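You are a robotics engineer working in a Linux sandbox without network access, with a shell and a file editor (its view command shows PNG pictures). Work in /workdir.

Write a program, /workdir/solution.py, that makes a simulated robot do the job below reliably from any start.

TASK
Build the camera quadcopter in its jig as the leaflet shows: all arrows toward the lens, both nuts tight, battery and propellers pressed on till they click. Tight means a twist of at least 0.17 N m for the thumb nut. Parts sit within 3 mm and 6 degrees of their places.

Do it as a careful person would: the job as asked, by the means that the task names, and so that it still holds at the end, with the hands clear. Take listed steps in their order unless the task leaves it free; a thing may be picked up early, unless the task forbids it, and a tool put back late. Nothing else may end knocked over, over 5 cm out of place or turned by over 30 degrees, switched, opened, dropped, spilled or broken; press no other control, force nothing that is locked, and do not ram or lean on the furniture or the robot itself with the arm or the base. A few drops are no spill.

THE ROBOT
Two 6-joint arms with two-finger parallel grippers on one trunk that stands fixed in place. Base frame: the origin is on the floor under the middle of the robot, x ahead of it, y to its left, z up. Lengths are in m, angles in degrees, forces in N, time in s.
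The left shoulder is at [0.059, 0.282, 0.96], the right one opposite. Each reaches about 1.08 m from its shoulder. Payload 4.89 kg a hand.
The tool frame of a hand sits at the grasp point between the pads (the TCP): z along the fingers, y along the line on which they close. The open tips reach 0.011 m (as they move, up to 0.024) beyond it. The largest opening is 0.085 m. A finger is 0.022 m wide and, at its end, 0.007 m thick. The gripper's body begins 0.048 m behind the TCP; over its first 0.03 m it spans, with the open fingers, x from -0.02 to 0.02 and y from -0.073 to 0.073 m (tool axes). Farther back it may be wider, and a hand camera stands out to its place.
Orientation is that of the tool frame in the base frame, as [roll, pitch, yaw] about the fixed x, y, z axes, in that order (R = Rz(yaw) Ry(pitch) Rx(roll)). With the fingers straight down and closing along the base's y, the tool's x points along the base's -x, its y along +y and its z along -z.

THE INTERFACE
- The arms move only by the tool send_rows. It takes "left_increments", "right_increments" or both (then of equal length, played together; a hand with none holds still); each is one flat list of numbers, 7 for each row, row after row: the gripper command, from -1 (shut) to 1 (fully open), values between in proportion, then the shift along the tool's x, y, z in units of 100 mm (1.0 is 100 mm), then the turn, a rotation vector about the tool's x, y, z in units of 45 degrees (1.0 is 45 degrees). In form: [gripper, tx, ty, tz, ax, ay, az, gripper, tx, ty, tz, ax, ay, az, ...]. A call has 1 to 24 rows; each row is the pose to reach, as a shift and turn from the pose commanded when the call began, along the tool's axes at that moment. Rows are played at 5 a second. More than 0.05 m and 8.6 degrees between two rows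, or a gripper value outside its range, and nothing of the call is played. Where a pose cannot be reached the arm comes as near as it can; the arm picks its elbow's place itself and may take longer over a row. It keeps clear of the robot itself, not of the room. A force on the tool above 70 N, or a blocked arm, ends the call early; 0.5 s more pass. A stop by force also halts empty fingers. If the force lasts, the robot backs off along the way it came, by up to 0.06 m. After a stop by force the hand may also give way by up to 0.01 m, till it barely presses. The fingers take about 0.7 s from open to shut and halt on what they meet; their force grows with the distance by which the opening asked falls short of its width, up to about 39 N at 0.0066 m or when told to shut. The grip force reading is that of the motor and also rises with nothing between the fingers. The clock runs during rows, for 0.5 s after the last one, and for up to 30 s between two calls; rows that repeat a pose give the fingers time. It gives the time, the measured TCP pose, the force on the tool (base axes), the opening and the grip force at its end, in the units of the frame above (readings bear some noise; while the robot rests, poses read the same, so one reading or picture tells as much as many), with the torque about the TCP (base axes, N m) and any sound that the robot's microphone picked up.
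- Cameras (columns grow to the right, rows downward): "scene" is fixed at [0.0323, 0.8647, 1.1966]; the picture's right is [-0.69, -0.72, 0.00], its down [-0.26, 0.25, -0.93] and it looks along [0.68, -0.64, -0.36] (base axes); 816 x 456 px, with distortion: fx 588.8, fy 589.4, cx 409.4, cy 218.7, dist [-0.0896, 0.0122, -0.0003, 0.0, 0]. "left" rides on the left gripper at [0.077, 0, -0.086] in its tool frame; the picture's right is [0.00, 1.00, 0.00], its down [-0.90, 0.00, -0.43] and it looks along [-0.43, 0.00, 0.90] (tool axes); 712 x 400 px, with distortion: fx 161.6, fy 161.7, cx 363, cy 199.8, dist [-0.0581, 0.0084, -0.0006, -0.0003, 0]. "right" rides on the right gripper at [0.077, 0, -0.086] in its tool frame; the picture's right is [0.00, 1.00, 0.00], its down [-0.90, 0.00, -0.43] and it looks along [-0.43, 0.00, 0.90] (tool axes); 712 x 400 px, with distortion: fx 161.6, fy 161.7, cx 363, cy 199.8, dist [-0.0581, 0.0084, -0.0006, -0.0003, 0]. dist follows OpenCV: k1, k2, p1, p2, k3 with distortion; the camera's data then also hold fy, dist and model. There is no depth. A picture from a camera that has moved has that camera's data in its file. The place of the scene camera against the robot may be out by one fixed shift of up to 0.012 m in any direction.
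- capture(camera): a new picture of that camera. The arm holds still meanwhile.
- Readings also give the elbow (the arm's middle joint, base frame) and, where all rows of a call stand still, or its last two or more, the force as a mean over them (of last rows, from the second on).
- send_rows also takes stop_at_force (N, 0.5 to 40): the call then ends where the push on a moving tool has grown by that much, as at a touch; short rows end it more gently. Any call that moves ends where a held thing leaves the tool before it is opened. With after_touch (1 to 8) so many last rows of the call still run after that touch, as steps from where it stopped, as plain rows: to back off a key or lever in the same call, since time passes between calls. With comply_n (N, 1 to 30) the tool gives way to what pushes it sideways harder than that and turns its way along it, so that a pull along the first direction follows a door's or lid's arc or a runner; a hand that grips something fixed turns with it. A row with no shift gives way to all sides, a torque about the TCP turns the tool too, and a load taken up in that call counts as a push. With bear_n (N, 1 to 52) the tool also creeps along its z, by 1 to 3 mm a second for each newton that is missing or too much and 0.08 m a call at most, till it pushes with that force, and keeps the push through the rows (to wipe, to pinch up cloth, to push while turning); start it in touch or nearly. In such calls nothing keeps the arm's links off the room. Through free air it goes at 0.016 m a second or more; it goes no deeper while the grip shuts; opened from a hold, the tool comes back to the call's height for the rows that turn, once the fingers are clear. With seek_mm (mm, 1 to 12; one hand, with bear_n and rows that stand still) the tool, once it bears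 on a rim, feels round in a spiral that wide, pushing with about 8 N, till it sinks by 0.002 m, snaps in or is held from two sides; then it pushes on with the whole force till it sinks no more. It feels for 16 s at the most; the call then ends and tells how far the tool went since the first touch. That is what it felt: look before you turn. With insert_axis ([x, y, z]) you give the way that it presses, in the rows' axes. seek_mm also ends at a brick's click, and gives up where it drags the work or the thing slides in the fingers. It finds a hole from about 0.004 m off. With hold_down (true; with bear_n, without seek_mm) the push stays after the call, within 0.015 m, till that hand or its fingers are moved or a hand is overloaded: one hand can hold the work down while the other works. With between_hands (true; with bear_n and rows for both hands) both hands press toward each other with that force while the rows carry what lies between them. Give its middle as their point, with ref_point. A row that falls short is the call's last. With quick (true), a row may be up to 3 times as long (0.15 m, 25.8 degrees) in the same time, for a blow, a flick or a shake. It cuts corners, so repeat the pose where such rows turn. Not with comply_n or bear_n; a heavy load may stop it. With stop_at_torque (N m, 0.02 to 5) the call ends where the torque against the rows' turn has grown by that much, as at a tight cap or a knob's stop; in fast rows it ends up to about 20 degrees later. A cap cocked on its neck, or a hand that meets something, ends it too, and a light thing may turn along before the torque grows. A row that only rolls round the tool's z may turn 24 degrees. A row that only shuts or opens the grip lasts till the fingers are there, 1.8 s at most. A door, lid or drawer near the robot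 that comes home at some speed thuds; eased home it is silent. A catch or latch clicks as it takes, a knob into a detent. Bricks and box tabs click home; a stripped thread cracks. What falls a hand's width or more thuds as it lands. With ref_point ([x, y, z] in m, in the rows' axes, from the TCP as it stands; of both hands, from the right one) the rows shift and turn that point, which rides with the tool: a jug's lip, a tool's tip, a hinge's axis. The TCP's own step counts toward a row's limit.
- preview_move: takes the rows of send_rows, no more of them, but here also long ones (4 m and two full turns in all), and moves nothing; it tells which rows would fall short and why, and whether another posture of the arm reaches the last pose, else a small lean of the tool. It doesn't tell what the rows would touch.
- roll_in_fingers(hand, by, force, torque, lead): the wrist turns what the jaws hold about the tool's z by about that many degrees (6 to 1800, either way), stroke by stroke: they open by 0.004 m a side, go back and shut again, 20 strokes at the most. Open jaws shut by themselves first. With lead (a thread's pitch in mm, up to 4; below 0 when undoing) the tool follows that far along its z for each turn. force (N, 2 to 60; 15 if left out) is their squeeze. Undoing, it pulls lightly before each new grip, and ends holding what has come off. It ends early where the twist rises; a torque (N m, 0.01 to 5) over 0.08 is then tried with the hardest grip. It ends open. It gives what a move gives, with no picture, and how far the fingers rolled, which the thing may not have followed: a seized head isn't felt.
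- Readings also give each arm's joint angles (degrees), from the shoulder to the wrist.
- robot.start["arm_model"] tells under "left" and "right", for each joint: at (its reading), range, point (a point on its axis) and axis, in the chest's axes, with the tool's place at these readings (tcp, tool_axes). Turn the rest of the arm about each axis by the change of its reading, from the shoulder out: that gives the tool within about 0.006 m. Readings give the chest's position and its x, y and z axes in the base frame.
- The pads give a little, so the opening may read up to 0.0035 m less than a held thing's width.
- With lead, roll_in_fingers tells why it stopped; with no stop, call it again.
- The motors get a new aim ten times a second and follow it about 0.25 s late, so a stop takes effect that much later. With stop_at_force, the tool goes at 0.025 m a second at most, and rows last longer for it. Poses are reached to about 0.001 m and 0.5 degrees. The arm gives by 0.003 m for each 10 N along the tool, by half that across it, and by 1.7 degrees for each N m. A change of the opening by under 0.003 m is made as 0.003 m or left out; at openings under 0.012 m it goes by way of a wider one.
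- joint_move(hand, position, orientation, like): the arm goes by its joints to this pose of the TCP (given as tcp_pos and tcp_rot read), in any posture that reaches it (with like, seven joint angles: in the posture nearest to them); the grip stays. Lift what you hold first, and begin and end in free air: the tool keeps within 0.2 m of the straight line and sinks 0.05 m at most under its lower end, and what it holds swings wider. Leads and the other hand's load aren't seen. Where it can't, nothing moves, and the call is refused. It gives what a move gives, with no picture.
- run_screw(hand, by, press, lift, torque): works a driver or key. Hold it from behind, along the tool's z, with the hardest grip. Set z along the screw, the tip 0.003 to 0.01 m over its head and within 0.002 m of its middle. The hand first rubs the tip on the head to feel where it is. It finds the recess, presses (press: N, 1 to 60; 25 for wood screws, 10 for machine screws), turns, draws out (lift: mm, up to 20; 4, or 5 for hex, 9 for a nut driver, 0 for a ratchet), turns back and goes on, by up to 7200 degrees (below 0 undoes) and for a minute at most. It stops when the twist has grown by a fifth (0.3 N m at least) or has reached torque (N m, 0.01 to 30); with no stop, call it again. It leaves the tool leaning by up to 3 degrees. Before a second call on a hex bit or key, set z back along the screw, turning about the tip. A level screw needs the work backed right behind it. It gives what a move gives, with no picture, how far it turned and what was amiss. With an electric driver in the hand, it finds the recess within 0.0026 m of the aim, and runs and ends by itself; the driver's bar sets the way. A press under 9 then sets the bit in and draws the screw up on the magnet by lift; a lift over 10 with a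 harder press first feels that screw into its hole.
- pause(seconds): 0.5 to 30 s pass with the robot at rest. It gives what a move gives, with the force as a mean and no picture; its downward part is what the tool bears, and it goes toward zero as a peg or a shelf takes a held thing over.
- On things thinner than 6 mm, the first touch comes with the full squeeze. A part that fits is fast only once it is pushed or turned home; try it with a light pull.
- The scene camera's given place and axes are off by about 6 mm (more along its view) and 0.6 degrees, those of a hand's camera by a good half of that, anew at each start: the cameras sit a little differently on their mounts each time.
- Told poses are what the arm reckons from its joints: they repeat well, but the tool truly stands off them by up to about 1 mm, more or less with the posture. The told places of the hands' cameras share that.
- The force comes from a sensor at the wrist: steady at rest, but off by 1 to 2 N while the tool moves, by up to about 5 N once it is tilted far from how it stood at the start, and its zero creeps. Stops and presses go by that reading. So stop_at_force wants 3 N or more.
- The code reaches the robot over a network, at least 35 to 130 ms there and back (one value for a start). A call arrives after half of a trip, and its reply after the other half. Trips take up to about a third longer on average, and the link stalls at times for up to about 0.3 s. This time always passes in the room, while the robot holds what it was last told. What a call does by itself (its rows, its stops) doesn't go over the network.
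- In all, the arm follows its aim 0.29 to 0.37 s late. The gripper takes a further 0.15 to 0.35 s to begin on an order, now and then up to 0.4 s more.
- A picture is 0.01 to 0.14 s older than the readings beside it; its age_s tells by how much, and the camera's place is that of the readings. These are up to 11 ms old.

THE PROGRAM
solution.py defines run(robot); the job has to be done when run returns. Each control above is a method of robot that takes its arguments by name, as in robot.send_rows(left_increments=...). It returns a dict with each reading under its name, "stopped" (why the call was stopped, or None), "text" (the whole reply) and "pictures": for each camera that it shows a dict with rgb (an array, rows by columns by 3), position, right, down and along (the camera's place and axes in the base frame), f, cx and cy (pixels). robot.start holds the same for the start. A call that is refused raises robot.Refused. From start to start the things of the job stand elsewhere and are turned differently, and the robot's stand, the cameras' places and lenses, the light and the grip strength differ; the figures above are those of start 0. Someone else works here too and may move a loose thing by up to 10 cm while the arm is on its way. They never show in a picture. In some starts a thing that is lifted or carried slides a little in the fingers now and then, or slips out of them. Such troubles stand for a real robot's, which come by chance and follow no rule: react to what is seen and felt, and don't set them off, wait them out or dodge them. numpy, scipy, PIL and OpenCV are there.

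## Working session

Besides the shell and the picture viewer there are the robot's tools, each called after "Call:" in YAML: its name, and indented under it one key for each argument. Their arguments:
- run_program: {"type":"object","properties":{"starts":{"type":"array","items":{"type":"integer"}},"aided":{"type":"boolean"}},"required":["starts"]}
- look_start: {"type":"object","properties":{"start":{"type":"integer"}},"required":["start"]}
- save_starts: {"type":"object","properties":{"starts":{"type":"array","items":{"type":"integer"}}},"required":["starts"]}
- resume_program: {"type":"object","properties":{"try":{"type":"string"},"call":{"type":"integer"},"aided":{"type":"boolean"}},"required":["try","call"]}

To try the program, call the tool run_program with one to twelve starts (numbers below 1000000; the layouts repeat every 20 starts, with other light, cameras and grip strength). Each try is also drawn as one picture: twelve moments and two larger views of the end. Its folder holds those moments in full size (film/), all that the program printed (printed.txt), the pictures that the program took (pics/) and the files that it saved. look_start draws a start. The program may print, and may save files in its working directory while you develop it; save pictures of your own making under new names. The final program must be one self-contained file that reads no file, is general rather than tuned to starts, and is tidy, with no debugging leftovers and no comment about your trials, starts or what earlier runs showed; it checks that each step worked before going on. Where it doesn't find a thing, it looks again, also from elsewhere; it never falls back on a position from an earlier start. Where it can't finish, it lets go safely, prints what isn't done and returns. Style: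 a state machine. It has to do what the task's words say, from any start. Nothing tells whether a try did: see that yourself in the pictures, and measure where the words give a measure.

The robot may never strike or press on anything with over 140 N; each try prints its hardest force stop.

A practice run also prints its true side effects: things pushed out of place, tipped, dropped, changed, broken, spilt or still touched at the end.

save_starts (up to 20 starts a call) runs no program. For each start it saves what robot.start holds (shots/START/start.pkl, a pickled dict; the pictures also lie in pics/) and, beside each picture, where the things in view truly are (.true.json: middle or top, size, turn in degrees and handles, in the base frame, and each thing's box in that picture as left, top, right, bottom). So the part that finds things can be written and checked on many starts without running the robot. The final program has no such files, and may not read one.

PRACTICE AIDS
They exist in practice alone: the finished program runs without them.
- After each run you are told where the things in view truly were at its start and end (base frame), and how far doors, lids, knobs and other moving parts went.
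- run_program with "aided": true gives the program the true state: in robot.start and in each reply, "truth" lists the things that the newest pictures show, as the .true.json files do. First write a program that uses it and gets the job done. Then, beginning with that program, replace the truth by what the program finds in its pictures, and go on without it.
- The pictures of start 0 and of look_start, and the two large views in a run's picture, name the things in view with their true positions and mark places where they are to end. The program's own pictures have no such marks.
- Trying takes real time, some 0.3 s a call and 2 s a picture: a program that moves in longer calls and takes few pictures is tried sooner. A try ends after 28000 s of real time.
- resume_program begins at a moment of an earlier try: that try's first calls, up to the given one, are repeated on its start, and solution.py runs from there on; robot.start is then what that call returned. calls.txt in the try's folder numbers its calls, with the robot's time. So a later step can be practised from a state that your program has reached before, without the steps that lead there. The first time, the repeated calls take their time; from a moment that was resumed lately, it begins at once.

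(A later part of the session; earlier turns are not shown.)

Call:
run_program:
  starts: [120,121,122,123,124,128,130,132]

```text
start 120: the program ran to its end; ended at 517 s after 355 calls; force stops 0; side effects: none; picture: runs/019_start120/film.png
truly, at the start (base frame, m): motor arm middle [0.564, 0.206, 0.762], turned -89.0 degrees; motor arm middle [0.672, 0.632, 0.762], turned -78.0 degrees; motor arm middle [0.699, 0.506, 0.762], turned 14.0 degrees; motor arm middle [1.008, 0.491, 0.762], turned -77.0 degrees; clamp plate middle [0.726, -0.008, 0.757], turned -165.0 degrees; speed controller middle [0.817, -0.247, 0.744], turned -168.0 degrees; flight controller middle [0.724, -0.244, 0.744], turned -64.0 degrees; flight camera middle [0.638, 0.113, 0.751], turned 145.0 degrees; spacer sleeve middle [0.7, -0.238, 0.762], turned -23.0 degrees; spacer sleeve middle [0.94, -0.287, 0.753], turned -16.0 degrees; top deck middle [0.843, -0.102, 0.758], turned -78.0 degrees; green propeller middle [0.697, 0.338, 0.746], turned 8.0 degrees; orange propeller middle [0.625, 0.228, 0.746], turned -104.0 degrees; green propeller middle [0.799, 0.241, 0.752], turned -143.0 degrees; orange propeller middle [0.639, 0.378, 0.746], turned 2.0 degrees; thumb nut middle [0.614, 0.017, 0.747], turned -61.0 degrees
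truly, at the end (base frame, m): motor arm middle [0.73, 0.1, 0.78], turned -135.0 degrees; motor arm middle [0.671, 0.636, 0.762], turned -81.0 degrees; motor arm middle [0.654, 0.546, 0.762], turned 31.0 degrees; motor arm middle [1.008, 0.491, 0.762], turned -77.0 degrees; clamp plate middle [0.69, 0.45, 0.752], turned -90.0 degrees; speed controller middle [0.817, -0.247, 0.744], turned -168.0 degrees; flight controller middle [0.724, -0.244, 0.744], turned -64.0 degrees; flight camera middle [0.638, 0.113, 0.751], turned 145.0 degrees; spacer sleeve middle [0.7, -0.238, 0.762], turned -23.0 degrees; spacer sleeve middle [0.94, -0.287, 0.753], turned -16.0 degrees; top deck middle [0.843, -0.102, 0.758], turned -78.0 degrees; green propeller middle [0.697, 0.338, 0.746], turned 8.0 degrees; orange propeller middle [0.625, 0.228, 0.746], turned -104.0 degrees; green propeller middle [0.63, -0.029, 0.746], turned -178.0 degrees; orange propeller middle [0.639, 0.378, 0.746], turned 2.0 degrees; thumb nut middle [0.614, 0.017, 0.747], turned -61.0 degrees
Setback in take: the fingers did not close on the clamp plate as they should
Setback in set_down: the clamp plate slipped out of the fingers
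Not fitted: motor arm, motor arm, motor arm, clamp plate, speed controller, flight camera, flight controller, spacer sleeve, spacer sleeve, top deck, thumb nut, thumb nut, battery, orange propeller, green propeller, orange propeller, green propeller
real 500 cpu 62 seated 1

start 121: the program ran to its end; ended at 1141 s after 521 calls; force stops 0; side effects: none; picture: runs/019_start121/film.png
truly, at the start (base frame, m): motor arm middle [0.562, 0.028, 0.762], turned -100.0 degrees; motor arm middle [0.67, 0.208, 0.762], turned -54.0 degrees; motor arm middle [0.637, 0.346, 0.762], turned 47.0 degrees; motor arm middle [0.577, 0.472, 0.762], turned -130.0 degrees; clamp plate middle [0.857, -0.008, 0.756], turned -167.0 degrees; speed controller middle [0.739, -0.457, 0.744], turned -56.0 degrees; flight controller middle [0.69, -0.354, 0.744], turned 11.0 degrees; flight camera middle [0.618, -0.393, 0.751], turned 33.0 degrees; spacer sleeve middle [0.872, -0.329, 0.753], turned 40.0 degrees; spacer sleeve middle [0.969, -0.195, 0.753], turned -80.0 degrees; top deck middle [0.776, -0.212, 0.758], turned -90.0 degrees; green propeller middle [0.734, 0.332, 0.746], turned -103.0 degrees; orange propeller middle [0.859, 0.169, 0.746], turned -166.0 degrees; green propeller middle [0.91, 0.377, 0.746], turned -177.0 degrees; orange propeller middle [0.874, 0.443, 0.746], turned 142.0 degrees; thumb nut middle [0.553, -0.123, 0.747], turned 106.0 degrees
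truly, at the end (base frame, m): motor arm middle [0.68, 0.002, 0.78], turned -136.0 degrees; motor arm middle [0.778, 0.099, 0.78], turned 46.0 degrees; motor arm middle [0.779, 0.002, 0.78], turned -44.0 degrees; motor arm middle [0.68, 0.099, 0.78], turned 135.0 degrees; clamp plate middle [0.718, 0.051, 0.78], turned -90.0 degrees; speed controller middle [0.731, 0.051, 0.776], turned -90.0 degrees; flight controller middle [0.731, 0.051, 0.785], turned -90.0 degrees; flight camera middle [0.66, 0.051, 0.783], turned -90.0 degrees; top deck middle [0.721, 0.051, 0.803], turned -90.0 degrees; green propeller middle [0.651, 0.128, 0.794], turned 137.0 degrees; orange propeller middle [0.651, -0.026, 0.794], turned -138.0 degrees; green propeller middle [0.809, -0.026, 0.794], turned 138.0 degrees; orange propeller middle [0.806, 0.128, 0.794], turned -137.0 degrees; thumb nut middle [0.774, 0.05, 0.808], turned 33.0 degrees; thumb nut middle [0.686, 0.05, 0.807], turned -90.0 degrees; yellow battery middle [0.729, 0.051, 0.812], turned -90.0 degrees
The quadcopter is built.
real 1337 cpu 39 seated 18

start 122: the program ran to its end; ended at 1419 s after 669 calls; force stops 0; side effects: none; picture: runs/019_start122/film.png
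truly, at the start (base frame, m): motor arm middle [0.569, 0.168, 0.762], turned 26.0 degrees; motor arm middle [0.608, 0.393, 0.762], turned -177.0 degrees; motor arm middle [0.5, 0.241, 0.762], turned -1.0 degrees; motor arm middle [0.471, 0.366, 0.762], turned -68.0 degrees; clamp plate middle [0.647, -0.445, 0.752], turned 135.0 degrees; speed controller middle [0.796, -0.32, 0.744], turned 67.0 degrees; flight controller middle [0.864, -0.381, 0.744], turned 71.0 degrees; flight camera middle [0.51, -0.082, 0.751], turned 7.0 degrees; spacer sleeve middle [0.781, -0.406, 0.753], turned -137.0 degrees; spacer sleeve middle [0.495, -0.226, 0.753], turned 71.0 degrees; top deck middle [0.668, -0.324, 0.758], turned -87.0 degrees; green propeller middle [0.62, 0.054, 0.752], turned 40.0 degrees; orange propeller middle [0.761, 0.254, 0.754], turned 37.0 degrees; green propeller middle [0.769, -0.005, 0.746], turned -111.0 degrees; orange propeller middle [0.692, -0.168, 0.746], turned 6.0 degrees; thumb nut middle [0.44, 0.016, 0.747], turned -97.0 degrees
truly, at the end (base frame, m): motor arm middle [0.581, -0.001, 0.78], turned 134.0 degrees; motor arm middle [0.581, -0.099, 0.78], turned -136.0 degrees; motor arm middle [0.68, -0.098, 0.78], turned -43.0 degrees; motor arm middle [0.679, -0.002, 0.78], turned 45.0 degrees; clamp plate middle [0.618, -0.05, 0.78], turned -90.0 degrees; speed controller middle [0.63, -0.05, 0.776], turned -90.0 degrees; flight controller middle [0.63, -0.05, 0.785], turned -90.0 degrees; flight camera middle [0.559, -0.05, 0.783], turned -90.0 degrees; top deck middle [0.621, -0.05, 0.803], turned -90.0 degrees; green propeller middle [0.553, 0.029, 0.794], turned -44.0 degrees; orange propeller middle [0.708, 0.027, 0.794],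 turned 43.0 degrees; green propeller middle [0.709, -0.126, 0.794], turned 137.0 degrees; orange propeller middle [0.551, -0.127, 0.794], turned 42.0 degrees; thumb nut middle [0.586, -0.05, 0.807], turned 103.0 degrees; yellow battery middle [0.63, -0.05, 0.812], turned -91.0 degrees; hardware board middle [0.51, -0.315, 0.748], turned -90.0 degrees
Setback in aim: the motor arm slipped out of the fingers
Setback in aim: the motor arm slipped out of the fingers
The quadcopter is built.
real 1514 cpu 103 seated 18

start 123: the program ran to its end; ended at 1155 s after 505 calls; force stops 0; side effects: none; picture: runs/019_start123/film.png
truly, at the start (base frame, m): motor arm middle [0.477, 0.213, 0.762], turned -159.0 degrees; motor arm middle [0.552, 0.305, 0.762], turned 18.0 degrees; motor arm middle [0.523, 0.376, 0.762], turned -6.0 degrees; motor arm middle [0.506, 0.526, 0.762], turned 64.0 degrees; clamp plate middle [0.462, 0.09, 0.757], turned 7.0 degrees; speed controller middle [0.726, -0.267, 0.744], turned 163.0 degrees; flight controller middle [0.466, 0.008, 0.744], turned -143.0 degrees; flight camera middle [0.588, -0.202, 0.751], turned 148.0 degrees; spacer sleeve middle [0.804, 0.068, 0.753], turned 165.0 degrees; spacer sleeve middle [0.416, -0.079, 0.753], turned -32.0 degrees; top deck middle [0.688, -0.133, 0.758], turned -85.0 degrees; green propeller middle [0.743, 0.485, 0.746], turned 119.0 degrees; orange propeller middle [0.59, 0.481, 0.746], turned -73.0 degrees; green propeller middle [0.685, 0.227, 0.746], turned 13.0 degrees; orange propeller middle [0.785, 0.249, 0.746], turned -87.0 degrees; thumb nut middle [0.64, -0.303, 0.747], turned 149.0 degrees
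truly, at the end (base frame, m): motor arm middle [0.581, 0.051, 0.78], turned -135.0 degrees; motor arm middle [0.678, 0.051, 0.78], turned -46.0 degrees; motor arm middle [0.678, 0.15, 0.78], turned 46.0 degrees; motor arm middle [0.581, 0.149, 0.78], turned 136.0 degrees; clamp plate middle [0.618, 0.1, 0.78], turned -90.0 degrees; flight controller middle [0.63, 0.1, 0.785], turned -89.0 degrees; flight camera middle [0.559, 0.1, 0.783], turned -90.0 degrees; top deck middle [0.622, 0.101, 0.803], turned -90.0 degrees; green propeller middle [0.551, 0.177, 0.794], turned 137.0 degrees; orange propeller middle [0.706, 0.179, 0.794], turned -136.0 degrees; green propeller middle [0.706, 0.021, 0.794], turned -44.0 degrees; orange propeller middle [0.553, 0.022, 0.794], turned 43.0 degrees; thumb nut middle [0.674, 0.1, 0.808], turned 103.0 degrees; thumb nut middle [0.586, 0.1, 0.807], turned -80.0 degrees; yellow battery middle [0.63, 0.101, 0.812], turned 91.0 degrees; wing middle [0.696, -0.832, 0.772], turned 2.0 degrees
The quadcopter is built.
real 1323 cpu 40 seated 18

start 124: the program ran to its end; ended at 1230 s after 558 calls; force stops 0; side effects: none; picture: runs/019_start124/film.png
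truly, at the start (base frame, m): motor arm middle [0.63, 0.109, 0.762], turned 89.0 degrees; motor arm middle [0.698, 0.296, 0.762], turned -117.0 degrees; motor arm middle [0.623, 0.403, 0.762], turned 1.0 degrees; motor arm middle [0.643, 0.513, 0.762], turned 133.0 degrees; clamp plate middle [0.757, -0.026, 0.763], turned -49.0 degrees; speed controller middle [0.939, -0.288, 0.744], turned -100.0 degrees; flight controller middle [0.864, -0.239, 0.744], turned 95.0 degrees; flight camera middle [0.916, 0.076, 0.751], turned -4.0 degrees; spacer sleeve middle [0.71, -0.251, 0.753], turned -7.0 degrees; spacer sleeve middle [0.607, -0.281, 0.753], turned -85.0 degrees; top deck middle [0.822, -0.145, 0.758], turned -86.0 degrees; green propeller middle [0.851, 0.508, 0.746], turned 18.0 degrees; orange propeller middle [0.652, 0.198, 0.747], turned 10.0 degrees; green propeller middle [0.912, 0.385, 0.746], turned 73.0 degrees; orange propeller middle [0.865, 0.222, 0.746], turned 12.0 degrees; thumb nut middle [0.671, -0.268, 0.747], turned -113.0 degrees
truly, at the end (base frame, m): motor arm middle [0.829, 0.052, 0.78], turned -44.0 degrees; motor arm middle [0.731, 0.149, 0.78], turned 134.0 degrees; motor arm middle [0.731, 0.051, 0.78], turned -134.0 degrees; motor arm middle [0.827, 0.15, 0.78], turned 47.0 degrees; clamp plate middle [0.768, 0.1, 0.78], turned -90.0 degrees; speed controller middle [0.78, 0.101, 0.776], turned -90.0 degrees; flight controller middle [0.78, 0.101, 0.785], turned -90.0 degrees; flight camera middle [0.709, 0.1, 0.783], turned -90.0 degrees; top deck middle [0.771, 0.1, 0.803], turned -90.0 degrees; green propeller middle [0.858, 0.024, 0.794], turned -42.0 degrees; orange propeller middle [0.855, 0.179, 0.794], turned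 45.0 degrees; green propeller middle [0.703, 0.178, 0.794], turned -44.0 degrees; orange propeller middle [0.703, 0.022, 0.794], turned -136.0 degrees; thumb nut middle [0.824, 0.1, 0.807], turned 100.0 degrees; thumb nut middle [0.736, 0.1, 0.808], turned 41.0 degrees; yellow battery middle [0.779, 0.101, 0.811], turned 90.0 degrees
The quadcopter is built.
real 1369 cpu 48 seated 18

start 128: the program ran to its end; ended at 1294 s after 622 calls; force stops 0; side effects: none; picture: runs/019_start128/film.png
truly, at the start (base frame, m): motor arm middle [0.648, 0.296, 0.762], turned -76.0 degrees; motor arm middle [0.545, 0.284, 0.762], turned 4.0 degrees; motor arm middle [0.583, 0.426, 0.762], turned 88.0 degrees; motor arm middle [0.507, 0.128, 0.762], turned 112.0 degrees; clamp plate middle [0.479, -0.088, 0.752], turned -176.0 degrees; speed controller middle [0.811, 0.09, 0.744], turned 64.0 degrees; flight controller middle [0.814, -0.282, 0.744], turned 107.0 degrees; flight camera middle [0.865, -0.066, 0.751], turned 166.0 degrees; spacer sleeve middle [0.474, 0.043, 0.753], turned 117.0 degrees; spacer sleeve middle [0.648, -0.22, 0.753], turned 57.0 degrees; top deck middle [0.714, -0.149, 0.758], turned -92.0 degrees; green propeller middle [0.82, 0.464, 0.754], turned -20.0 degrees; orange propeller middle [0.822, 0.23, 0.746], turned 172.0 degrees; green propeller middle [0.817, 0.303, 0.753], turned 173.0 degrees; orange propeller middle [0.81, 0.562, 0.746], turned 45.0 degrees; thumb nut middle [0.647, -0.286, 0.747], turned -100.0 degrees
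truly, at the end (base frame, m): motor arm middle [0.73, 0.148, 0.78], turned 43.0 degrees; motor arm middle [0.631, 0.051, 0.78], turned -135.0 degrees; motor arm middle [0.729, 0.052, 0.78], turned -43.0 degrees; motor arm middle [0.631, 0.148, 0.78], turned 135.0 degrees; clamp plate middle [0.668, 0.1, 0.78], turned -90.0 degrees; speed controller middle [0.68, 0.101, 0.776], turned -90.0 degrees; flight controller middle [0.68, 0.101, 0.785], turned -90.0 degrees; flight camera middle [0.609, 0.101, 0.783], turned -91.0 degrees; top deck middle [0.671, 0.1, 0.803], turned -90.0 degrees; green propeller middle [0.759, 0.024, 0.794], turned -42.0 degrees; orange propeller middle [0.759, 0.175, 0.794], turned -139.0 degrees; green propeller middle [0.602, 0.177, 0.794], turned 137.0 degrees; orange propeller middle [0.602, 0.022, 0.794], turned 43.0 degrees; thumb nut middle [0.724, 0.1, 0.807], turned 124.0 degrees; thumb nut middle [0.636, 0.1, 0.808], turned 118.0 degrees; yellow battery middle [0.68, 0.1, 0.812], turned 90.0 degrees
Setback in aim: the clamp plate slipped out of the fingers
Setback in take: the orange propeller slipped out of the fingers
Setback in aim: the orange propeller slipped out of the fingers
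The quadcopter is built.
real 1485 cpu 63 seated 18

start 130: the program ran to its end; ended at 1317 s after 609 calls; force stops 0; side effects: none; picture: runs/019_start130/film.png
truly, at the start (base frame, m): motor arm middle [0.521, 0.035, 0.762], turned 12.0 degrees; motor arm middle [0.547, 0.287, 0.762], turned 28.0 degrees; motor arm middle [0.529, 0.412, 0.762], turned 7.0 degrees; motor arm middle [0.65, 0.486, 0.762], turned 75.0 degrees; clamp plate middle [0.737, -0.273, 0.752], turned 18.0 degrees; speed controller middle [0.567, -0.366, 0.744], turned -32.0 degrees; flight controller middle [0.889, -0.179, 0.744], turned -69.0 degrees; flight camera middle [0.547, 0.195, 0.751], turned -169.0 degrees; spacer sleeve middle [0.561, -0.35, 0.762], turned 22.0 degrees; spacer sleeve middle [0.626, -0.053, 0.753], turned -84.0 degrees; top deck middle [0.726, -0.162, 0.758], turned -90.0 degrees; green propeller middle [0.764, 0.534, 0.746], turned 107.0 degrees; orange propeller middle [0.689, 0.209, 0.748], turned -164.0 degrees; green propeller middle [0.797, 0.349, 0.749], turned 10.0 degrees; orange propeller middle [0.727, -0.024, 0.749], turned 107.0 degrees; thumb nut middle [0.502, -0.047, 0.747], turned 142.0 degrees
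truly, at the end (base frame, m): motor arm middle [0.631, 0.149, 0.78], turned 134.0 degrees; motor arm middle [0.729, 0.052, 0.78], turned -43.0 degrees; motor arm middle [0.63, 0.051, 0.78], turned -136.0 degrees; motor arm middle [0.729, 0.148, 0.78], turned 44.0 degrees; clamp plate middle [0.668, 0.1, 0.78], turned -90.0 degrees; speed controller middle [0.68, 0.1, 0.776], turned -90.0 degrees; flight controller middle [0.68, 0.1, 0.785], turned -90.0 degrees; flight camera middle [0.609, 0.099, 0.783], turned -89.0 degrees; top deck middle [0.671, 0.1, 0.803], turned -90.0 degrees; green propeller middle [0.759, 0.025, 0.794], turned -40.0 degrees; orange propeller middle [0.758, 0.176, 0.794], turned -138.0 degrees; green propeller middle [0.603, 0.178, 0.794], turned -44.0 degrees; orange propeller middle [0.601, 0.023, 0.794], turned 43.0 degrees; thumb nut middle [0.636, 0.1, 0.808], turned 94.0 degrees; yellow battery middle [0.679, 0.1, 0.811], turned 90.0 degrees
Setback in aim: the motor arm slipped out of the fingers
The quadcopter is built.
real 1497 cpu 66 seated 18

start 132: the program ran to its end; ended at 1332 s after 622 calls; force stops 0; side effects: none; picture: runs/019_start132/film.png
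truly, at the start (base frame, m): motor arm middle [0.627, 0.157, 0.762], turned -30.0 degrees; motor arm middle [0.582, 0.255, 0.762], turned -23.0 degrees; motor arm middle [0.935, 0.33, 0.762], turned 68.0 degrees; motor arm middle [0.616, 0.341, 0.762], turned 163.0 degrees; clamp plate middle [0.713, -0.161, 0.762], turned -93.0 degrees; speed controller middle [0.634, -0.469, 0.744], turned 174.0 degrees; flight controller middle [0.554, -0.473, 0.744], turned -58.0 degrees; flight camera middle [0.745, -0.362, 0.751], turned 36.0 degrees; spacer sleeve middle [0.558, -0.14, 0.753], turned -24.0 degrees; spacer sleeve middle [0.817, -0.42, 0.753], turned 49.0 degrees; top deck middle [0.777, -0.255, 0.758], turned -95.0 degrees; green propeller middle [0.738, 0.399, 0.747], turned 65.0 degrees; orange propeller middle [0.767, 0.131, 0.746], turned 12.0 degrees; green propeller middle [0.566, 0.464, 0.746], turned -107.0 degrees; orange propeller middle [0.788, 0.245, 0.754], turned -140.0 degrees; thumb nut middle [0.866, -0.325, 0.747], turned 180.0 degrees
truly, at the end (base frame, m): motor arm middle [0.779, -0.049, 0.78], turned -45.0 degrees; motor arm middle [0.78, 0.048, 0.78], turned 43.0 degrees; motor arm middle [0.681, 0.05, 0.78], turned 134.0 degrees; motor arm middle [0.681, -0.049, 0.78], turned -136.0 degrees; clamp plate middle [0.719, 0.001, 0.78], turned -90.0 degrees; speed controller middle [0.731, 0.0, 0.776], turned -90.0 degrees; flight controller middle [0.73, 0.0, 0.785], turned -90.0 degrees; flight camera middle [0.659, 0.001, 0.783], turned -91.0 degrees; top deck middle [0.721, 0.001, 0.803], turned -90.0 degrees; green propeller middle [0.653, 0.079, 0.794], turned 136.0 degrees; orange propeller middle [0.652, -0.077, 0.794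], turned 42.0 degrees; green propeller middle [0.807, -0.078, 0.794], turned 137.0 degrees; orange propeller middle [0.809, 0.076, 0.794], turned -139.0 degrees; thumb nut middle [0.774, 0.0, 0.808], turned 126.0 degrees; thumb nut middle [0.686, 0.0, 0.807], turned 175.0 degrees; yellow battery middle [0.729, 0.001, 0.812], turned 90.0 degrees
Setback in aim: the clamp plate slipped out of the fingers
The quadcopter is built.
real 1438 cpu 71 seated 18
```

```bash
cd /workdir; cat dev/sum.py; grep -n "^==\|SETBACK\|^choose\|^found\|^examined\|^remeasure\|^shut" runs/019_start120/log.txt | cut -c1-210 | head -190
```

```text
"""sum.py RUN...: the unusual lines of each log"""
import sys,glob,re,numpy as np
def nums(l): return [float(x) for x in re.findall(r'-?\d+\.?\d*(?:e[-+]?\d+)?',l)]
for pat in [a for a in sys.argv[1:] if a[0]!='-']:
  for d in sorted(glob.glob(f'/workdir/runs/{pat}*')):
    try: L=open(d+'/log.txt').read().split('\n')
    except Exception: print(d,'no log'); continue
    out=[]; part=''; call=0; t=0
    for i,l in enumerate(L):
        w=l.split(' ')[0]
        if w=='==': t,call=nums(l)[0],int(nums(l)[1]); st=l.split()[1]
        if w=='choose': part=' '.join(l.split()[1:3])[:9]
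        tag=f'{call}:{part}:'
        if w=='==' and st=='take' and 'relay' in L[i-1]: out.append(tag+'relay')
        if w=='SETBACK' or 'Traceback' in l or 'Error' in l: out.append(tag+'!!'+l[8:].replace('the ','').replace('did not get where it was sent','NOTTHERE')[:70] if w=='SETBACK' else l)
        if w=='examined': out.append(tag+l[:60])
        if w=='choose' and max(nums(l.split('tilts')[1])[:2])>12: out.append(tag+'tilts'+l.split('tilts')[1])
        if w=='==' and st in('search','press'): out.append(tag+st.upper())
        if w=='found':
            n=len(re.findall(r'\(',l)); q=min(nums(l) or [0])
            if n!=18 or q<.45: out.append(f'found {n} minq {q}')
        if w=='sought': out.append(tag+'seek%+.0f>%+.0f(%.1f)'%(nums([x for x in L[:i] if x.startswith('felt')][-1])[2],nums(l)[2],np.hypot(*nums(l)[:2])))
        if w=='first': out.append(tag+'first%+.1f>%+.1f'%(nums(l)[2],nums(next(x for x in L[i:] if x.startswith(('felt','SETB'))))[2]))
        if w=='==' and st=='regrip': out.append(tag+'REGRIP')
        if w=='remeasure':
            q=max(nums(l.split('[')[1])); o=nums(l.split('[')[2])
            if q<.5 or np.linalg.norm(o[:3])>5: out.append(tag+f'remeas {l.split()[1]} q{q} d{np.linalg.norm(o[:3]):.0f}')
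        if w=='slide' and nums(l.split('px')[1])[0]>.7: out.append(tag+'slide'+l[5:].split('px')[0]+'px%.1f'%nums(l.split('px')[1])[0])
        if w=='verify':
            o=nums(l)
            if np.hypot(*o[:2])>1.8 or abs(o[2])>2 or np.abs(o[3:6]).max()>4 or o[6]<.33: out.append(tag+'verify'+str(np.round(o[:6],1).tolist()+o[6:]))
        if w=='hold' and nums(l)[-1]<.35: out.append(tag+'holdq%.2f'%nums(l)[-1])
        if 'thud' in l or 'crack' in l: out.append(tag+'THUD')
    print(d.split('/')[-1],f't={t:.0f} calls={call}',' | '.join(out))
1:== survey t=0 call=0 cpu=0
14:found [('mot', 0.74), ('mot', 0.71), ('mot', 0.66), ('mot', 0.57), ('cla', 0.78), ('top', 0.65), ('bat', 0.55), ('spe', 0.71), ('fli', 0.66), ('gre', 0.8), ('gre', 0.77), ('ora', 0.78), ('ora', 0.74), ('thu'
15:== choose t=106 call=75 cpu=15
17:choose green propeller relay left 5.41 0 [0.8  0.24 0.75] [ 0.59 -0.07  0.77] tilts [0. 0. 0. 0.]
18:== inspect t=106 call=75 cpu=15
21:remeasure green propeller 2 [0.78] [ 0.11  0.26 -0.44 -0.8   0.23  0.13] 0.59
22:== choose t=128 call=82 cpu=15
23:choose green propeller relay left 3.53 0 [0.8  0.24 0.75] [ 0.63 -0.03  0.77] tilts [1. 0. 1. 0.]
24:== take t=128 call=82 cpu=16
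26:shut 13.7 14.0 [-0.1 -0.1 -0.3] 35.7
28:== set_down t=135 call=87 cpu=16
32:== choose t=145 call=92 cpu=16
34:choose clamp plate relay left 7.13 0 [ 0.73 -0.01  0.76] [0.68 0.45 0.76] tilts [1. 0. 1. 0.]
35:== inspect t=145 call=92 cpu=17
36:remeasure clamp plate 3 [0.79] [ 0.13  0.03 -0.04  0.43 -0.75 -0.23] 1.56
37:== choose t=152 call=98 cpu=17
38:choose clamp plate relay left 5.04 0 [ 0.73 -0.01  0.76] [0.68 0.45 0.76] tilts [2. 0. 2. 0.]
39:== take t=152 call=98 cpu=18
44:shut 0.0 56.2 [1.4 0.2 1. ] 29.0
45:SETBACK the fingers did not close on the clamp plate as they should
46:== recover t=161 call=102 cpu=18
48:== choose t=165 call=105 cpu=18
50:choose clamp plate relay left 7.04 0 [ 0.73 -0.01  0.76] [0.68 0.45 0.76] tilts [2. 0. 2. 0.]
51:== inspect t=165 call=105 cpu=19
52:remeasure clamp plate 3 [0.78] [ 6.33  1.97  0.11 -0.2   0.09  0.34] 1.35
53:== choose t=171 call=111 cpu=19
54:choose clamp plate relay left 5.76 0 [ 0.73 -0.01  0.76] [0.68 0.45 0.76] tilts [1. 0. 1. 0.]
55:== take t=171 call=111 cpu=20
57:shut 56.0 56.2 [ 0.5  0.6 -0.1] 35.7
59:== set_down t=180 call=116 cpu=20
61:SETBACK the clamp plate slipped out of the fingers
62:== recover t=184 call=117 cpu=20
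64:== choose t=197 call=128 cpu=20
66:== examine t=197 call=128 cpu=20
68:examined clamp plate [675.02 498.02 758.57] 6.07 0.82 5
69:== choose t=206 call=138 cpu=27
71:choose motor arm fit right 2.66 0 [0.56 0.21 0.76] [0.72 0.09 0.78] tilts [0. 0. 0. 0.]
72:== inspect t=206 call=138 cpu=27
75:remeasure motor arm 2 [0.67] [ 0.36 -0.19  0.    0.   -0.    0.15] 0.0
76:remeasure orange propeller 2 [0.78] [ 0.39 -0.01  0.    0.   -0.    0.17] 0.0
77:== choose t=225 call=146 cpu=27
78:choose motor arm fit right 0.66 0 [0.56 0.21 0.76] [0.72 0.09 0.78] tilts [0. 0. 0. 0.]
79:== take t=225 call=146 cpu=27
81:shut 16.0 15.8 [-0.6  0.8  1.1] 35.5
83:== aim t=232 call=151 cpu=27
86:== insert t=238 call=155 cpu=28
89:== release t=243 call=157 cpu=28
90:== verify t=246 call=159 cpu=28
93:== record t=250 call=163 cpu=28
94:== choose t=250 call=163 cpu=28
96:choose clamp plate relay left 6.24 0 [0.68 0.5  0.76] [0.68 0.45 0.76] tilts [6. 0. 6. 0.]
97:== inspect t=250 call=163 cpu=29
100:remeasure clamp plate 3 [0.8] [ 0.04 -0.09 -0.12  0.46  0.1  -0.05] 6.51
101:remeasure motor arm 3 [0.53] [-2.5   4.31 -0.    0.   -0.   -2.73] 0.0
102:== choose t=262 call=172 cpu=30
103:choose clamp plate relay left 4.13 0 [0.68 0.5  0.76] [0.7  0.45 0.76] tilts [7. 0. 7. 0.]
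104:== take t=262 call=172 cpu=31
106:shut 56.0 56.2 [ 0.8 -0.2  0.1] 35.6
108:== set_down t=272 call=177 cpu=31
112:== choose t=279 call=182 cpu=31
114:choose motor arm relay left 6.48 0 [0.67 0.64 0.76] [0.67 0.64 0.77] tilts [0. 0. 0. 0.]
115:== inspect t=279 call=182 cpu=32
116:remeasure motor arm 2 [0.58] [-0.19 -0.11 -0.   -0.   -0.   -0.03] 0.0
117:== choose t=286 call=186 cpu=32
118:choose motor arm relay left 5.86 0 [0.65 0.55 0.76] [0.63 0.53 0.77] tilts [0. 0. 0. 0.]
119:== inspect t=286 call=186 cpu=33
120:remeasure motor arm 2 [0.7] [-0.03 -0.38 -0.   -0.   -0.    0.06] 0.0
121:== choose t=291 call=190 cpu=33
122:choose motor arm relay left 6.47 0 [0.67 0.64 0.76] [0.67 0.64 0.77] tilts [0. 0. 0. 0.]
123:== inspect t=291 call=190 cpu=33
124:remeasure motor arm 2 [0.58] [-0.01 -0.03 -0.   -0.   -0.    0.07] 0.0
125:== choose t=296 call=194 cpu=33
126:choose motor arm relay left 5.86 0 [0.65 0.55 0.76] [0.63 0.53 0.77] tilts [0. 0. 0. 0.]
127:== inspect t=296 call=194 cpu=34
128:remeasure motor arm 2 [0.69] [ 0.21  0.19 -0.   -0.   -0.   -0.03] 0.0
129:== choose t=302 call=198 cpu=34
130:choose motor arm relay left 6.47 0 [0.67 0.64 0.76] [0.67 0.64 0.77] tilts [0. 0. 0. 0.]
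131:== inspect t=302 call=198 cpu=35
132:remeasure motor arm 2 [0.59] [ 0.01  0.04 -0.   -0.   -0.   -0.04] 0.0
133:== choose t=307 call=202 cpu=35
134:choose motor arm relay left 5.86 0 [0.65 0.55 0.76] [0.63 0.53 0.77] tilts [0. 0. 0. 0.]
135:== inspect t=307 call=202 cpu=35
136:remeasure motor arm 2 [0.69] [-0.17  0.04  0.   -0.    0.    0.03] 0.0
137:== choose t=312 call=206 cpu=36
138:choose motor arm relay left 6.47 0 [0.67 0.64 0.76] [0.67 0.64 0.77] tilts [0. 0. 0. 0.]
139:== inspect t=312 call=206 cpu=36
140:remeasure motor arm 2 [0.59] [-0.05 -0.18 -0.   -0.    0.    0.09] 0.0
141:== choose t=318 call=210 cpu=36
142:choose motor arm relay left 5.86 0 [0.65 0.55 0.76] [0.63 0.53 0.77] tilts [0. 0. 0. 0.]
143:== inspect t=318 call=210 cpu=37
144:remeasure motor arm 2 [0.69] [-0.23 -0.17 -0.    0.   -0.    0.04] 0.0
145:== choose t=323 call=214 cpu=37
146:choose motor arm relay left 6.47 0 [0.67 0.64 0.76] [0.67 0.64 0.77] tilts [0. 0. 0. 0.]
147:== inspect t=323 call=214 cpu=38
148:remeasure motor arm 2 [0.59] [ 0.11  0.16  0.    0.    0.   -0.09] 0.0
149:== choose t=328 call=218 cpu=38
150:choose motor arm relay left 5.86 0 [0.65 0.55 0.76] [0.63 0.53 0.77] tilts [0. 0. 0. 0.]
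151:== inspect t=328 call=218 cpu=38
152:remeasure motor arm 2 [0.7] [ 0.22  0.08 -0.   -0.   -0.   -0.01] 0.0
153:== choose t=334 call=222 cpu=39
154:choose motor arm relay left 6.47 0 [0.67 0.64 0.76] [0.67 0.64 0.77] tilts [0. 0. 0. 0.]
155:== inspect t=334 call=222 cpu=39
156:remeasure motor arm 2 [0.58] [ 0.03 -0.18 -0.   -0.   -0.    0.06] 0.0
157:== choose t=339 call=226 cpu=39
158:choose motor arm relay left 5.86 0 [0.65 0.55 0.76] [0.63 0.53 0.77] tilts [0. 0. 0. 0.]
159:== inspect t=339 call=226 cpu=40
160:remeasure motor arm 2 [0.68] [-0.17 -0.02  0.    0.    0.   -0.02] 0.0
161:== choose t=344 call=230 cpu=40
162:choose motor arm relay left 6.48 0 [0.67 0.64 0.76] [0.67 0.64 0.77] tilts [0. 0. 0. 0.]
163:== inspect t=344 call=230 cpu=41
164:remeasure motor arm 2 [0.57] [-0.24  0.29 -0.   -0.    0.    0.07] 0.0
165:== choose t=350 call=234 cpu=41
166:choose motor arm relay left 5.86 0 [0.65 0.55 0.76] [0.63 0.53 0.77] tilts [0. 0. 0. 0.]
167:== inspect t=350 call=234 cpu=41
168:remeasure motor arm 2 [0.67] [ 0.17 -0.02  0.   -0.    0.   -0.01] 0.0
169:== choose t=355 call=238 cpu=42
170:choose motor arm relay left 6.47 0 [0.67 0.64 0.76] [0.67 0.64 0.77] tilts [0. 0. 0. 0.]
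171:== inspect t=355 call=238 cpu=42
172:remeasure motor arm 2 [0.57] [ 0.15 -0.02  0.    0.    0.   -0.17] 0.0
173:== choose t=360 call=242 cpu=42
174:choose motor arm relay left 5.86 0 [0.65 0.55 0.76] [0.63 0.53 0.77] tilts [0. 0. 0. 0.]
175:== inspect t=360 call=242 cpu=43
176:remeasure motor arm 2 [0.67] [-0.08  0.2  -0.    0.   -0.   -0.04] 0.0
177:== choose t=366 call=246 cpu=43
178:choose motor arm relay left 6.47 0 [0.67 0.64 0.76] [0.67 0.64 0.77] tilts [0. 0. 0. 0.]
179:== inspect t=366 call=246 cpu=44
180:remeasure motor arm 2 [0.59] [-0.19 -0.34 -0.   -0.   -0.    0.14] 0.0
181:== choose t=372 call=250 cpu=44
182:choose motor arm relay left 5.86 0 [0.65 0.55 0.76] [0.63 0.53 0.77] tilts [0. 0. 0. 0.]
183:== inspect t=372 call=250 cpu=44
184:remeasure motor arm 2 [0.7] [-0.06 -0.14 -0.   -0.   -0.    0.02] 0.0
185:== choose t=377 call=254 cpu=44
186:choose motor arm relay left 6.47 0 [0.67 0.64 0.76] [0.67 0.64 0.77] tilts [0. 0. 0. 0.]
187:== inspect t=377 call=254 cpu=45
188:remeasure motor arm 2 [0.59] [ 0.23  0.1   0.    0.    0.   -0.1 ] 0.0
189:== choose t=383 call=258 cpu=45
190:choose motor arm relay left 5.86 0 [0.65 0.55 0.76] [0.63 0.53 0.77] tilts [0. 0. 0. 0.]
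191:== inspect t=383 call=258 cpu=46
192:remeasure motor arm 2 [0.69] [ 0.03 -0.22 -0.    0.   -0.    0.06] 0.0
193:== choose t=388 call=262 cpu=46
194:choose motor arm relay left 6.47 0 [0.67 0.64 0.76] [0.67 0.64 0.77] tilts [0. 0. 0. 0.]
195:== inspect t=388 call=262 cpu=46
196:remeasure motor arm 2 [0.59] [-0.1   0.06 -0.   -0.    0.    0.1 ] 0.0
197:== choose t=393 call=266 cpu=47
198:choose motor arm relay left 5.86 0 [0.65 0.55 0.76] [0.63 0.53 0.77] tilts [0. 0. 0. 0.]
199:== inspect t=393 call=266 cpu=47
200:remeasure motor arm 2 [0.7] [ 0.01  0.16  0.   -0.    0.   -0.06] 0.0
201:== choose t=398 call=270 cpu=47
202:choose motor arm relay left 6.47 0 [0.67 0.64 0.76] [0.67 0.64 0.77] tilts [0. 0. 0. 0.]
203:== inspect t=398 call=270 cpu=48
204:remeasure motor arm 2 [0.58] [-0.03 -0.02  0.    0.    0.    0.03] 0.0
205:== choose t=405 call=274 cpu=48
206:choose motor arm relay left 5.86 0 [0.65 0.55 0.76] [0.63 0.53 0.77] tilts [0. 0. 0. 0.]
207:== inspect t=405 call=274 cpu=49
208:remeasure motor arm 2 [0.69] [ 0.37  0.14  0.   -0.    0.   -0.  ] 0.0
209:== choose t=410 call=278 cpu=49
210:choose motor arm relay left 6.47 0 [0.67 0.64 0.76] [0.67 0.64 0.77] tilts [0. 0. 0. 0.]
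211:== inspect t=410 call=278 cpu=49
212:remeasure motor arm 2 [0.59] [-0.    0.15 -0.   -0.    0.    0.07] 0.0
213:== choose t=416 call=282 cpu=49
214:choose motor arm relay left 5.86 0 [0.65 0.55 0.76] [0.63 0.53 0.77] tilts [0. 0. 0. 0.]
215:== inspect t=416 call=282 cpu=50
216:remeasure motor arm 2 [0.69] [-0.19 -0.25  0.    0.   -0.   -0.  ] 0.0
217:== choose t=422 call=286 cpu=50
218:choose motor arm relay left 6.48 0 [0.67 0.64 0.76] [0.67 0.64 0.77] tilts [0. 0. 0. 0.]
219:== inspect t=422 call=286 cpu=51
220:remeasure motor arm 2 [0.57] [ 0.14 -0.02  0.   -0.   -0.   -0.26] 0.0
221:== choose t=427 call=290 cpu=51
222:choose motor arm relay left 5.86 0 [0.65 0.55 0.76] [0.63 0.53 0.77] tilts [0. 0. 0. 0.]
223:== inspect t=427 call=290 cpu=51
224:remeasure motor arm 2 [0.7] [-0.27  0.22 -0.    0.   -0.   -0.05] 0.0
225:== choose t=432 call=294 cpu=51
226:choose motor arm relay left 6.47 0 [0.67 0.64 0.76] [0.67 0.64 0.77] tilts [0. 0. 0. 0.]
227:== inspect t=432 call=294 cpu=52
228:remeasure motor arm 2 [0.57] [-0.16 -0.15  0.    0.    0.    0.06] 0.0
229:== choose t=438 call=298 cpu=52
230:choose motor arm relay left 5.86 0 [0.65 0.55 0.76] [0.63 0.53 0.77] tilts [0. 0. 0. 0.]
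231:== inspect t=438 call=298 cpu=53
232:remeasure motor arm 2 [0.69] [ 0.14  0.    0.   -0.    0.    0.09] 0.0
233:== choose t=444 call=302 cpu=53
234:choose motor arm relay left 6.47 0 [0.67 0.64 0.76] [0.67 0.64 0.77] tilts [0. 0. 0. 0.]
235:== inspect t=444 call=302 cpu=53
236:remeasure motor arm 2 [0.57] [-0.03 -0.03 -0.   -0.   -0.    0.19] 0.0
237:== choose t=449 call=306 cpu=54
238:choose motor arm relay left 5.86 0 [0.65 0.55 0.76] [0.63 0.53 0.77] tilts [0. 0. 0. 0.]
239:== inspect t=449 call=306 cpu=54
240:remeasure motor arm 2 [0.71] [-0.22 -0.16 -0.    0.   -0.   -0.04] 0.0
241:== choose t=454 call=310 cpu=54
242:choose motor arm relay left 6.48 0 [0.67 0.64 0.76] [0.67 0.64 0.77] tilts [0. 0. 0. 0.]
243:== inspect t=454 call=310 cpu=55
```

View /workdir/runs/019_start120/film.png

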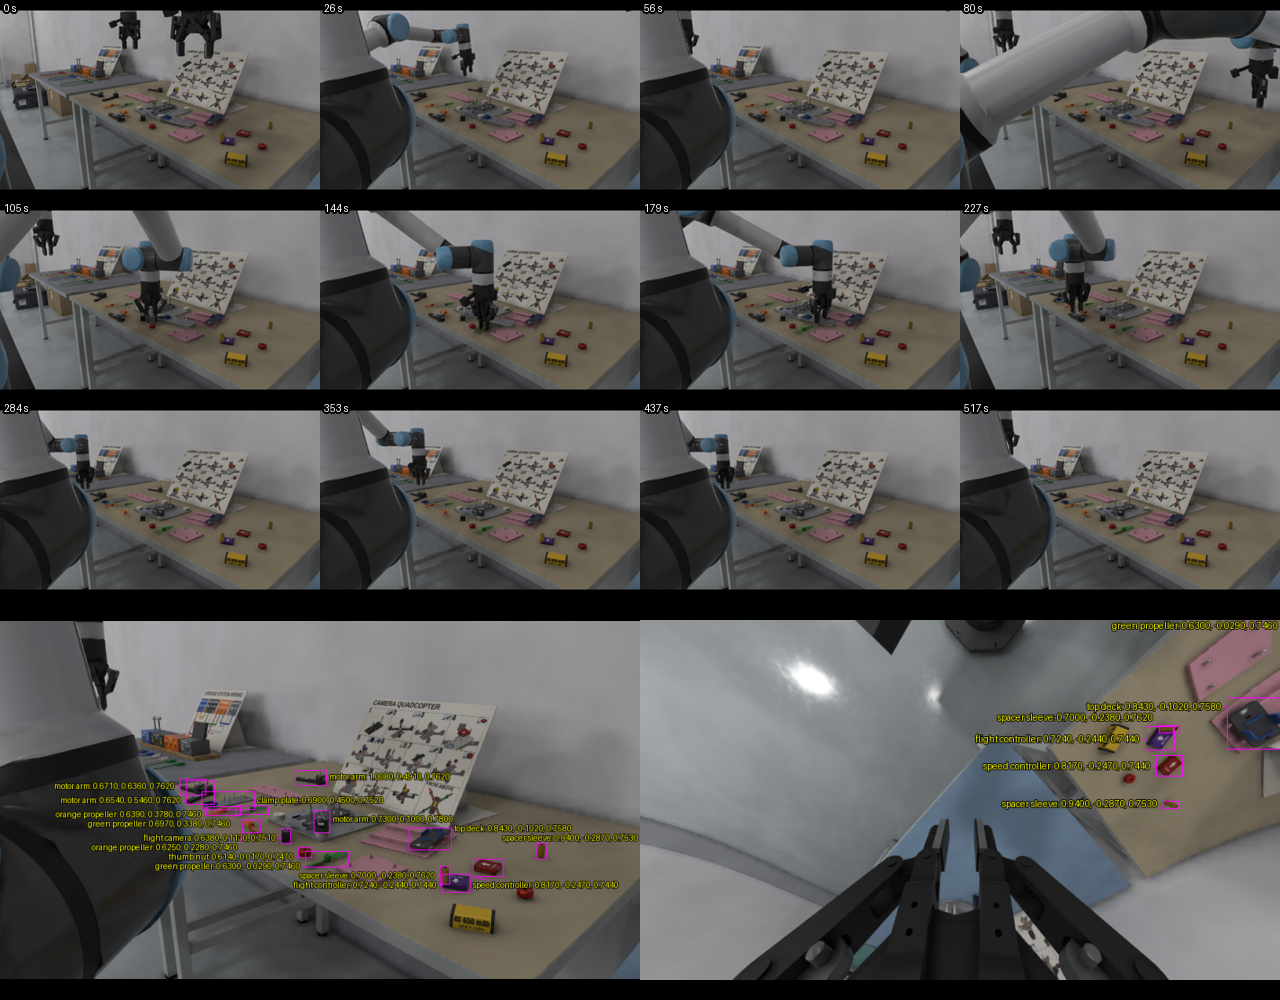

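```bash
cd /workdir; sed -n 39,47p runs/019_start120/log.txt | cut -c1-300; sed -n 55,63p runs/019_start120/log.txt | cut -c1-300; echo; python dev/sum.py 019 | cut -c1-1500
```

```text
== take t=152 call=98 cpu=18
down [-0.16 -0.21  0.11  0.13 -0.27  0.39] [ 0.5  0.5 -0.2]
lag [-0.8 -0.1 -6. ] [-0.05  0.19  0.  ] [ 0.2  0.  11.3]
lag [-0.8 -0.1 -6. ] [-0.05  0.19  0.  ] [ 0.2  0.  11.3]
   > 102 send_rows {} stopped in row 1 (left hand): the held thing left the tool; the commanded pose is now the measured one
shut 0.0 56.2 [1.4 0.2 1. ] 29.0
SETBACK the fingers did not close on the clamp plate as they should
== recover t=161 call=102 cpu=18
   > 103 pause {'seconds': 1} 
== take t=171 call=111 cpu=20
down [ 0.8   0.25 -0.7   0.11  0.1  -0.04] [ 0.5  0.1 -0.1]
shut 56.0 56.2 [ 0.5  0.6 -0.1] 35.7
hold [-0.22 -0.02 -0.05  0.19 -0.16 -0.25] sight [-0.31 -0.03 -0.02  0.19 -0.14 -0.25] 0.7
== set_down t=180 call=116 cpu=20
   > 117 send_rows {'quick': False} stopped in row 15 (left hand): the held thing left the tool; the commanded pose is now the measured one
SETBACK the clamp plate slipped out of the fingers
== recover t=184 call=117 cpu=20
   > 118 pause {'seconds': 1} 

019_start120 t=514 calls=354 82:green pro:relay | 98:clamp pla:relay | 98:clamp pla:!!fingers did not close on clamp plate as they should | 105:clamp pla:remeas clamp q0.78 d7 | 111:clamp pla:relay | 116:clamp pla:!!clamp plate slipped out of fingers | 128:clamp pla:examined clamp plate [675.02 498.02 758.57] 6.07 0.82 5 | 151:motor arm:slide [ 0.4  -0.08  2.18  0.01 -4.11  0.07] px3.2 | 172:clamp pla:relay
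019_start121 t=1138 calls=520 111:motor arm:slide [-0.28 -0.06  0.57  0.01  1.82  0.02] px1.5 | 115:motor arm:first+3.5>+3.3 | 115:motor arm:seek+3>+1(0.8) | 179:clamp pla:slide [-0.   -0.   -1.04  0.   -2.01 -0.01] px1.3 | 272:spacer sl:seek+40>+0(1.2) | 297:spacer sl:seek+29>-0(1.8) | 320:top deck:first+3.8>+3.3 | 320:top deck:seek+3>+1(1.5) | 377:thumb nut:first+10.4>+5.8 | 463:green pro:seek+12>+1(1.4)
019_start122 t=1415 calls=666 106:orange pr:relay | 152:motor arm:!!motor arm slipped out of fingers | 164:motor arm:examined motor arm [646.23  84.4  761.46] 0.0 0.59 5 | 196:motor arm:remeas green q0.4 d7 | 210:motor arm:!!motor arm slipped out of fingers | 222:motor arm:examined motor arm [588.    55.53 753.82] 93.65 0.5 5 | 235:green pro:tilts [17.  0. 17.  0.] | 235:green pro:remeas green q0.26 d11 | 254:green pro:examined green propeller [629.25  63.93 745.96] 0.0 0.67 5 | 269:motor arm:tilts [94.  0. 34. 60.] | 275:motor arm:tilts [94.  0. 34. 60.] | 275:motor arm:relay | 275:motor arm:holdq0.20 | 285:motor arm:examined motor arm [559.86 129.85 761.46] 0.0 0.58 5 | 350:speed con:slide [ 0.29 -0.04  4.53 -0.01 -0.25  0.04] px3.7 | 363:flight ca:remeas flight q0.49 d1 | 419:spacer sl:seek+29>+0(1.6) | 485:thumb nut:first+9.1>+5.1 | 537:battery f:remeas battery q0.49 d1 | 546:battery f:slide [-0.02  0.16  2.89 -0.    0.22  0.12] px2.1 | 594:green pro:slide [-0.52  0.22  0.04  0.01 -0.71  0.59] px0.7 | 634:green pro:relay
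019_start123 t=1150 calls=502 173:clamp pla:seek+33>+0(1.0) | 262:spacer sl:seek+29>+0(1.9) | 285:spacer sl:seek+29>+0(0.9) | 309:top deck:first+3.0>+0.3 | 330:thumb nut:slide [ 0.46  0.06 -2.71 -0.   -1.79  0.  ] px1.4 | 489:green pro:slide [-0.21  0.16 -1.45 -0.01 -0.81  0.51] px1.4
019_start124 t=1226 calls=555 88:motor arm:first+4.1>+1.5 | 125:orange pr:relay | 293:spacer sl:seek+40>+0(1.1) | 317:spacer sl:seek+29>+0(0.8) | 401:thumb nut:first+10.1>+5.8 | 422:battery r:remeas battery q0.49 d1 | 426:battery r:relay
019_start128 t=1290 calls=619 108:motor arm:slide [ 0.18 -0.04 -0.04  0.    1.22 -0.03] px0.9 | 171:clamp pla:!!clamp plate slipped out of fingers | 182:clamp pla:examined clamp plate [667.32  28.15 773.02] 13.05 0.66 5 | 192:clamp pla:tilts [13.  0. 13.  0.] | 198:clamp pla:tilts [13.  0. 13.  0.] | 207:clamp pla:seek+33>+1(1.6) | 272:flight co:slide [ 0.16  0.02  1.95 -0.   -0.56  0.02] px1.5 | 303:spacer sl:seek+30>+0(1.2) | 326:spacer sl:seek+40>+0(1.1) | 350:top deck:first+4.1>+3.9 | 350:top deck:seek+4>+1(1.6) | 374:thumb nut:first+9.7>+5.5 | 411:thumb nut:first+10.2>+5.6 | 475:orange pr:seek+13>+1(0.3) | 517:orange pr:!!orange propeller slipped out of fingers | 533:orange pr:examined orange propeller [821.34 228.51 745.83] 0.0 0.73 5 | 552:orange pr:THUD | 552:orange pr:!!orange propeller slipped out of fingers | 563:orange pr:examined orange propeller [816.57 217.45 745.83] 0.0 0.73 5
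019_start130 t=1314 calls=608 129:motor arm:!!motor arm slipped out of fingers | 140:motor arm:examined motor arm [501.37  11.05 751.79] 92.64 0.55 5 | 171:motor arm:tilts [93.  0. 33. 60.] | 180:motor arm:tilts [94.  0. 35. 60.] | 180:motor arm:relay | 191:motor arm:examined motor arm [570.67 299.15 761.62] 0.0 0.69 5 | 239:clamp pla:seek+33>-0(0.2) | 253:spacer sl:relay | 328:flight co:first+3.0>+1.6 | 328:flight co:seek+2>+1(2.0) | 355:spacer sl:seek+29>+0(1.2) | 378:spacer sl:seek+40>+0(2.0) | 402:top deck:first+3.1>+3.1 | 402:top deck:seek+3>+0(1.7) | 520:orange pr:slide [ 0.13 -0.07 -1.41  0.02 -0.35 -0.43] px0.9 | 558:orange pr:tilts [14.  0. 14.  0.] | 564:orange pr:tilts [15.  0. 15.  0.] | 583:green pro:tilts [17.  0. 17.  0.] | 589:green pro:tilts [17.  0. 17.  0.]
019_start132 t=1329 calls=621 82::examined green propeller [737.85 399.44 747.66] 96.69 0.75 5 | 126:motor arm:first+4.2>+3.5 | 126:motor arm:seek+3>+1(1.8) | 135:motor arm:verify[-1.7, -0.8, 0.0, 0.7, 0.1, -1.1, 0.42, 0.34, 0.42] | 162:motor arm:remeas motor q0.01 d7 | 178:motor arm:examined motor arm [1009.04  325.89  761.35] 0.0 0.61 5 | 198:motor arm:slide [ 0.45  0.01  0.43  0.01 -1.89 -0.04] px0.9 | 203:motor arm:first+5.3>+3.6 | 203:motor arm:seek+4>+1(1.4) | 228:clamp pla:!!clamp plate slipped out of fingers | 239:clamp pla:examined clamp plate [ 721.52 -155.98  762.89] 8.86 0.8 5 | 354:spacer sl:seek+29>-0(0.3) | 400:top deck:seek+14>+1(1.4) | 573:green pro:tilts [97. 40.  7. 50.] | 579:green pro:tilts [96. 40.  7. 50.] | 579:green pro:relay | 584:green pro:slide [-0.32 -0.11  1.11 -0.01  1.19  0.02] px0.7 | 589:green pro:examined green propeller [565.45 120.35 745.85] 0.0 0.75 5
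```

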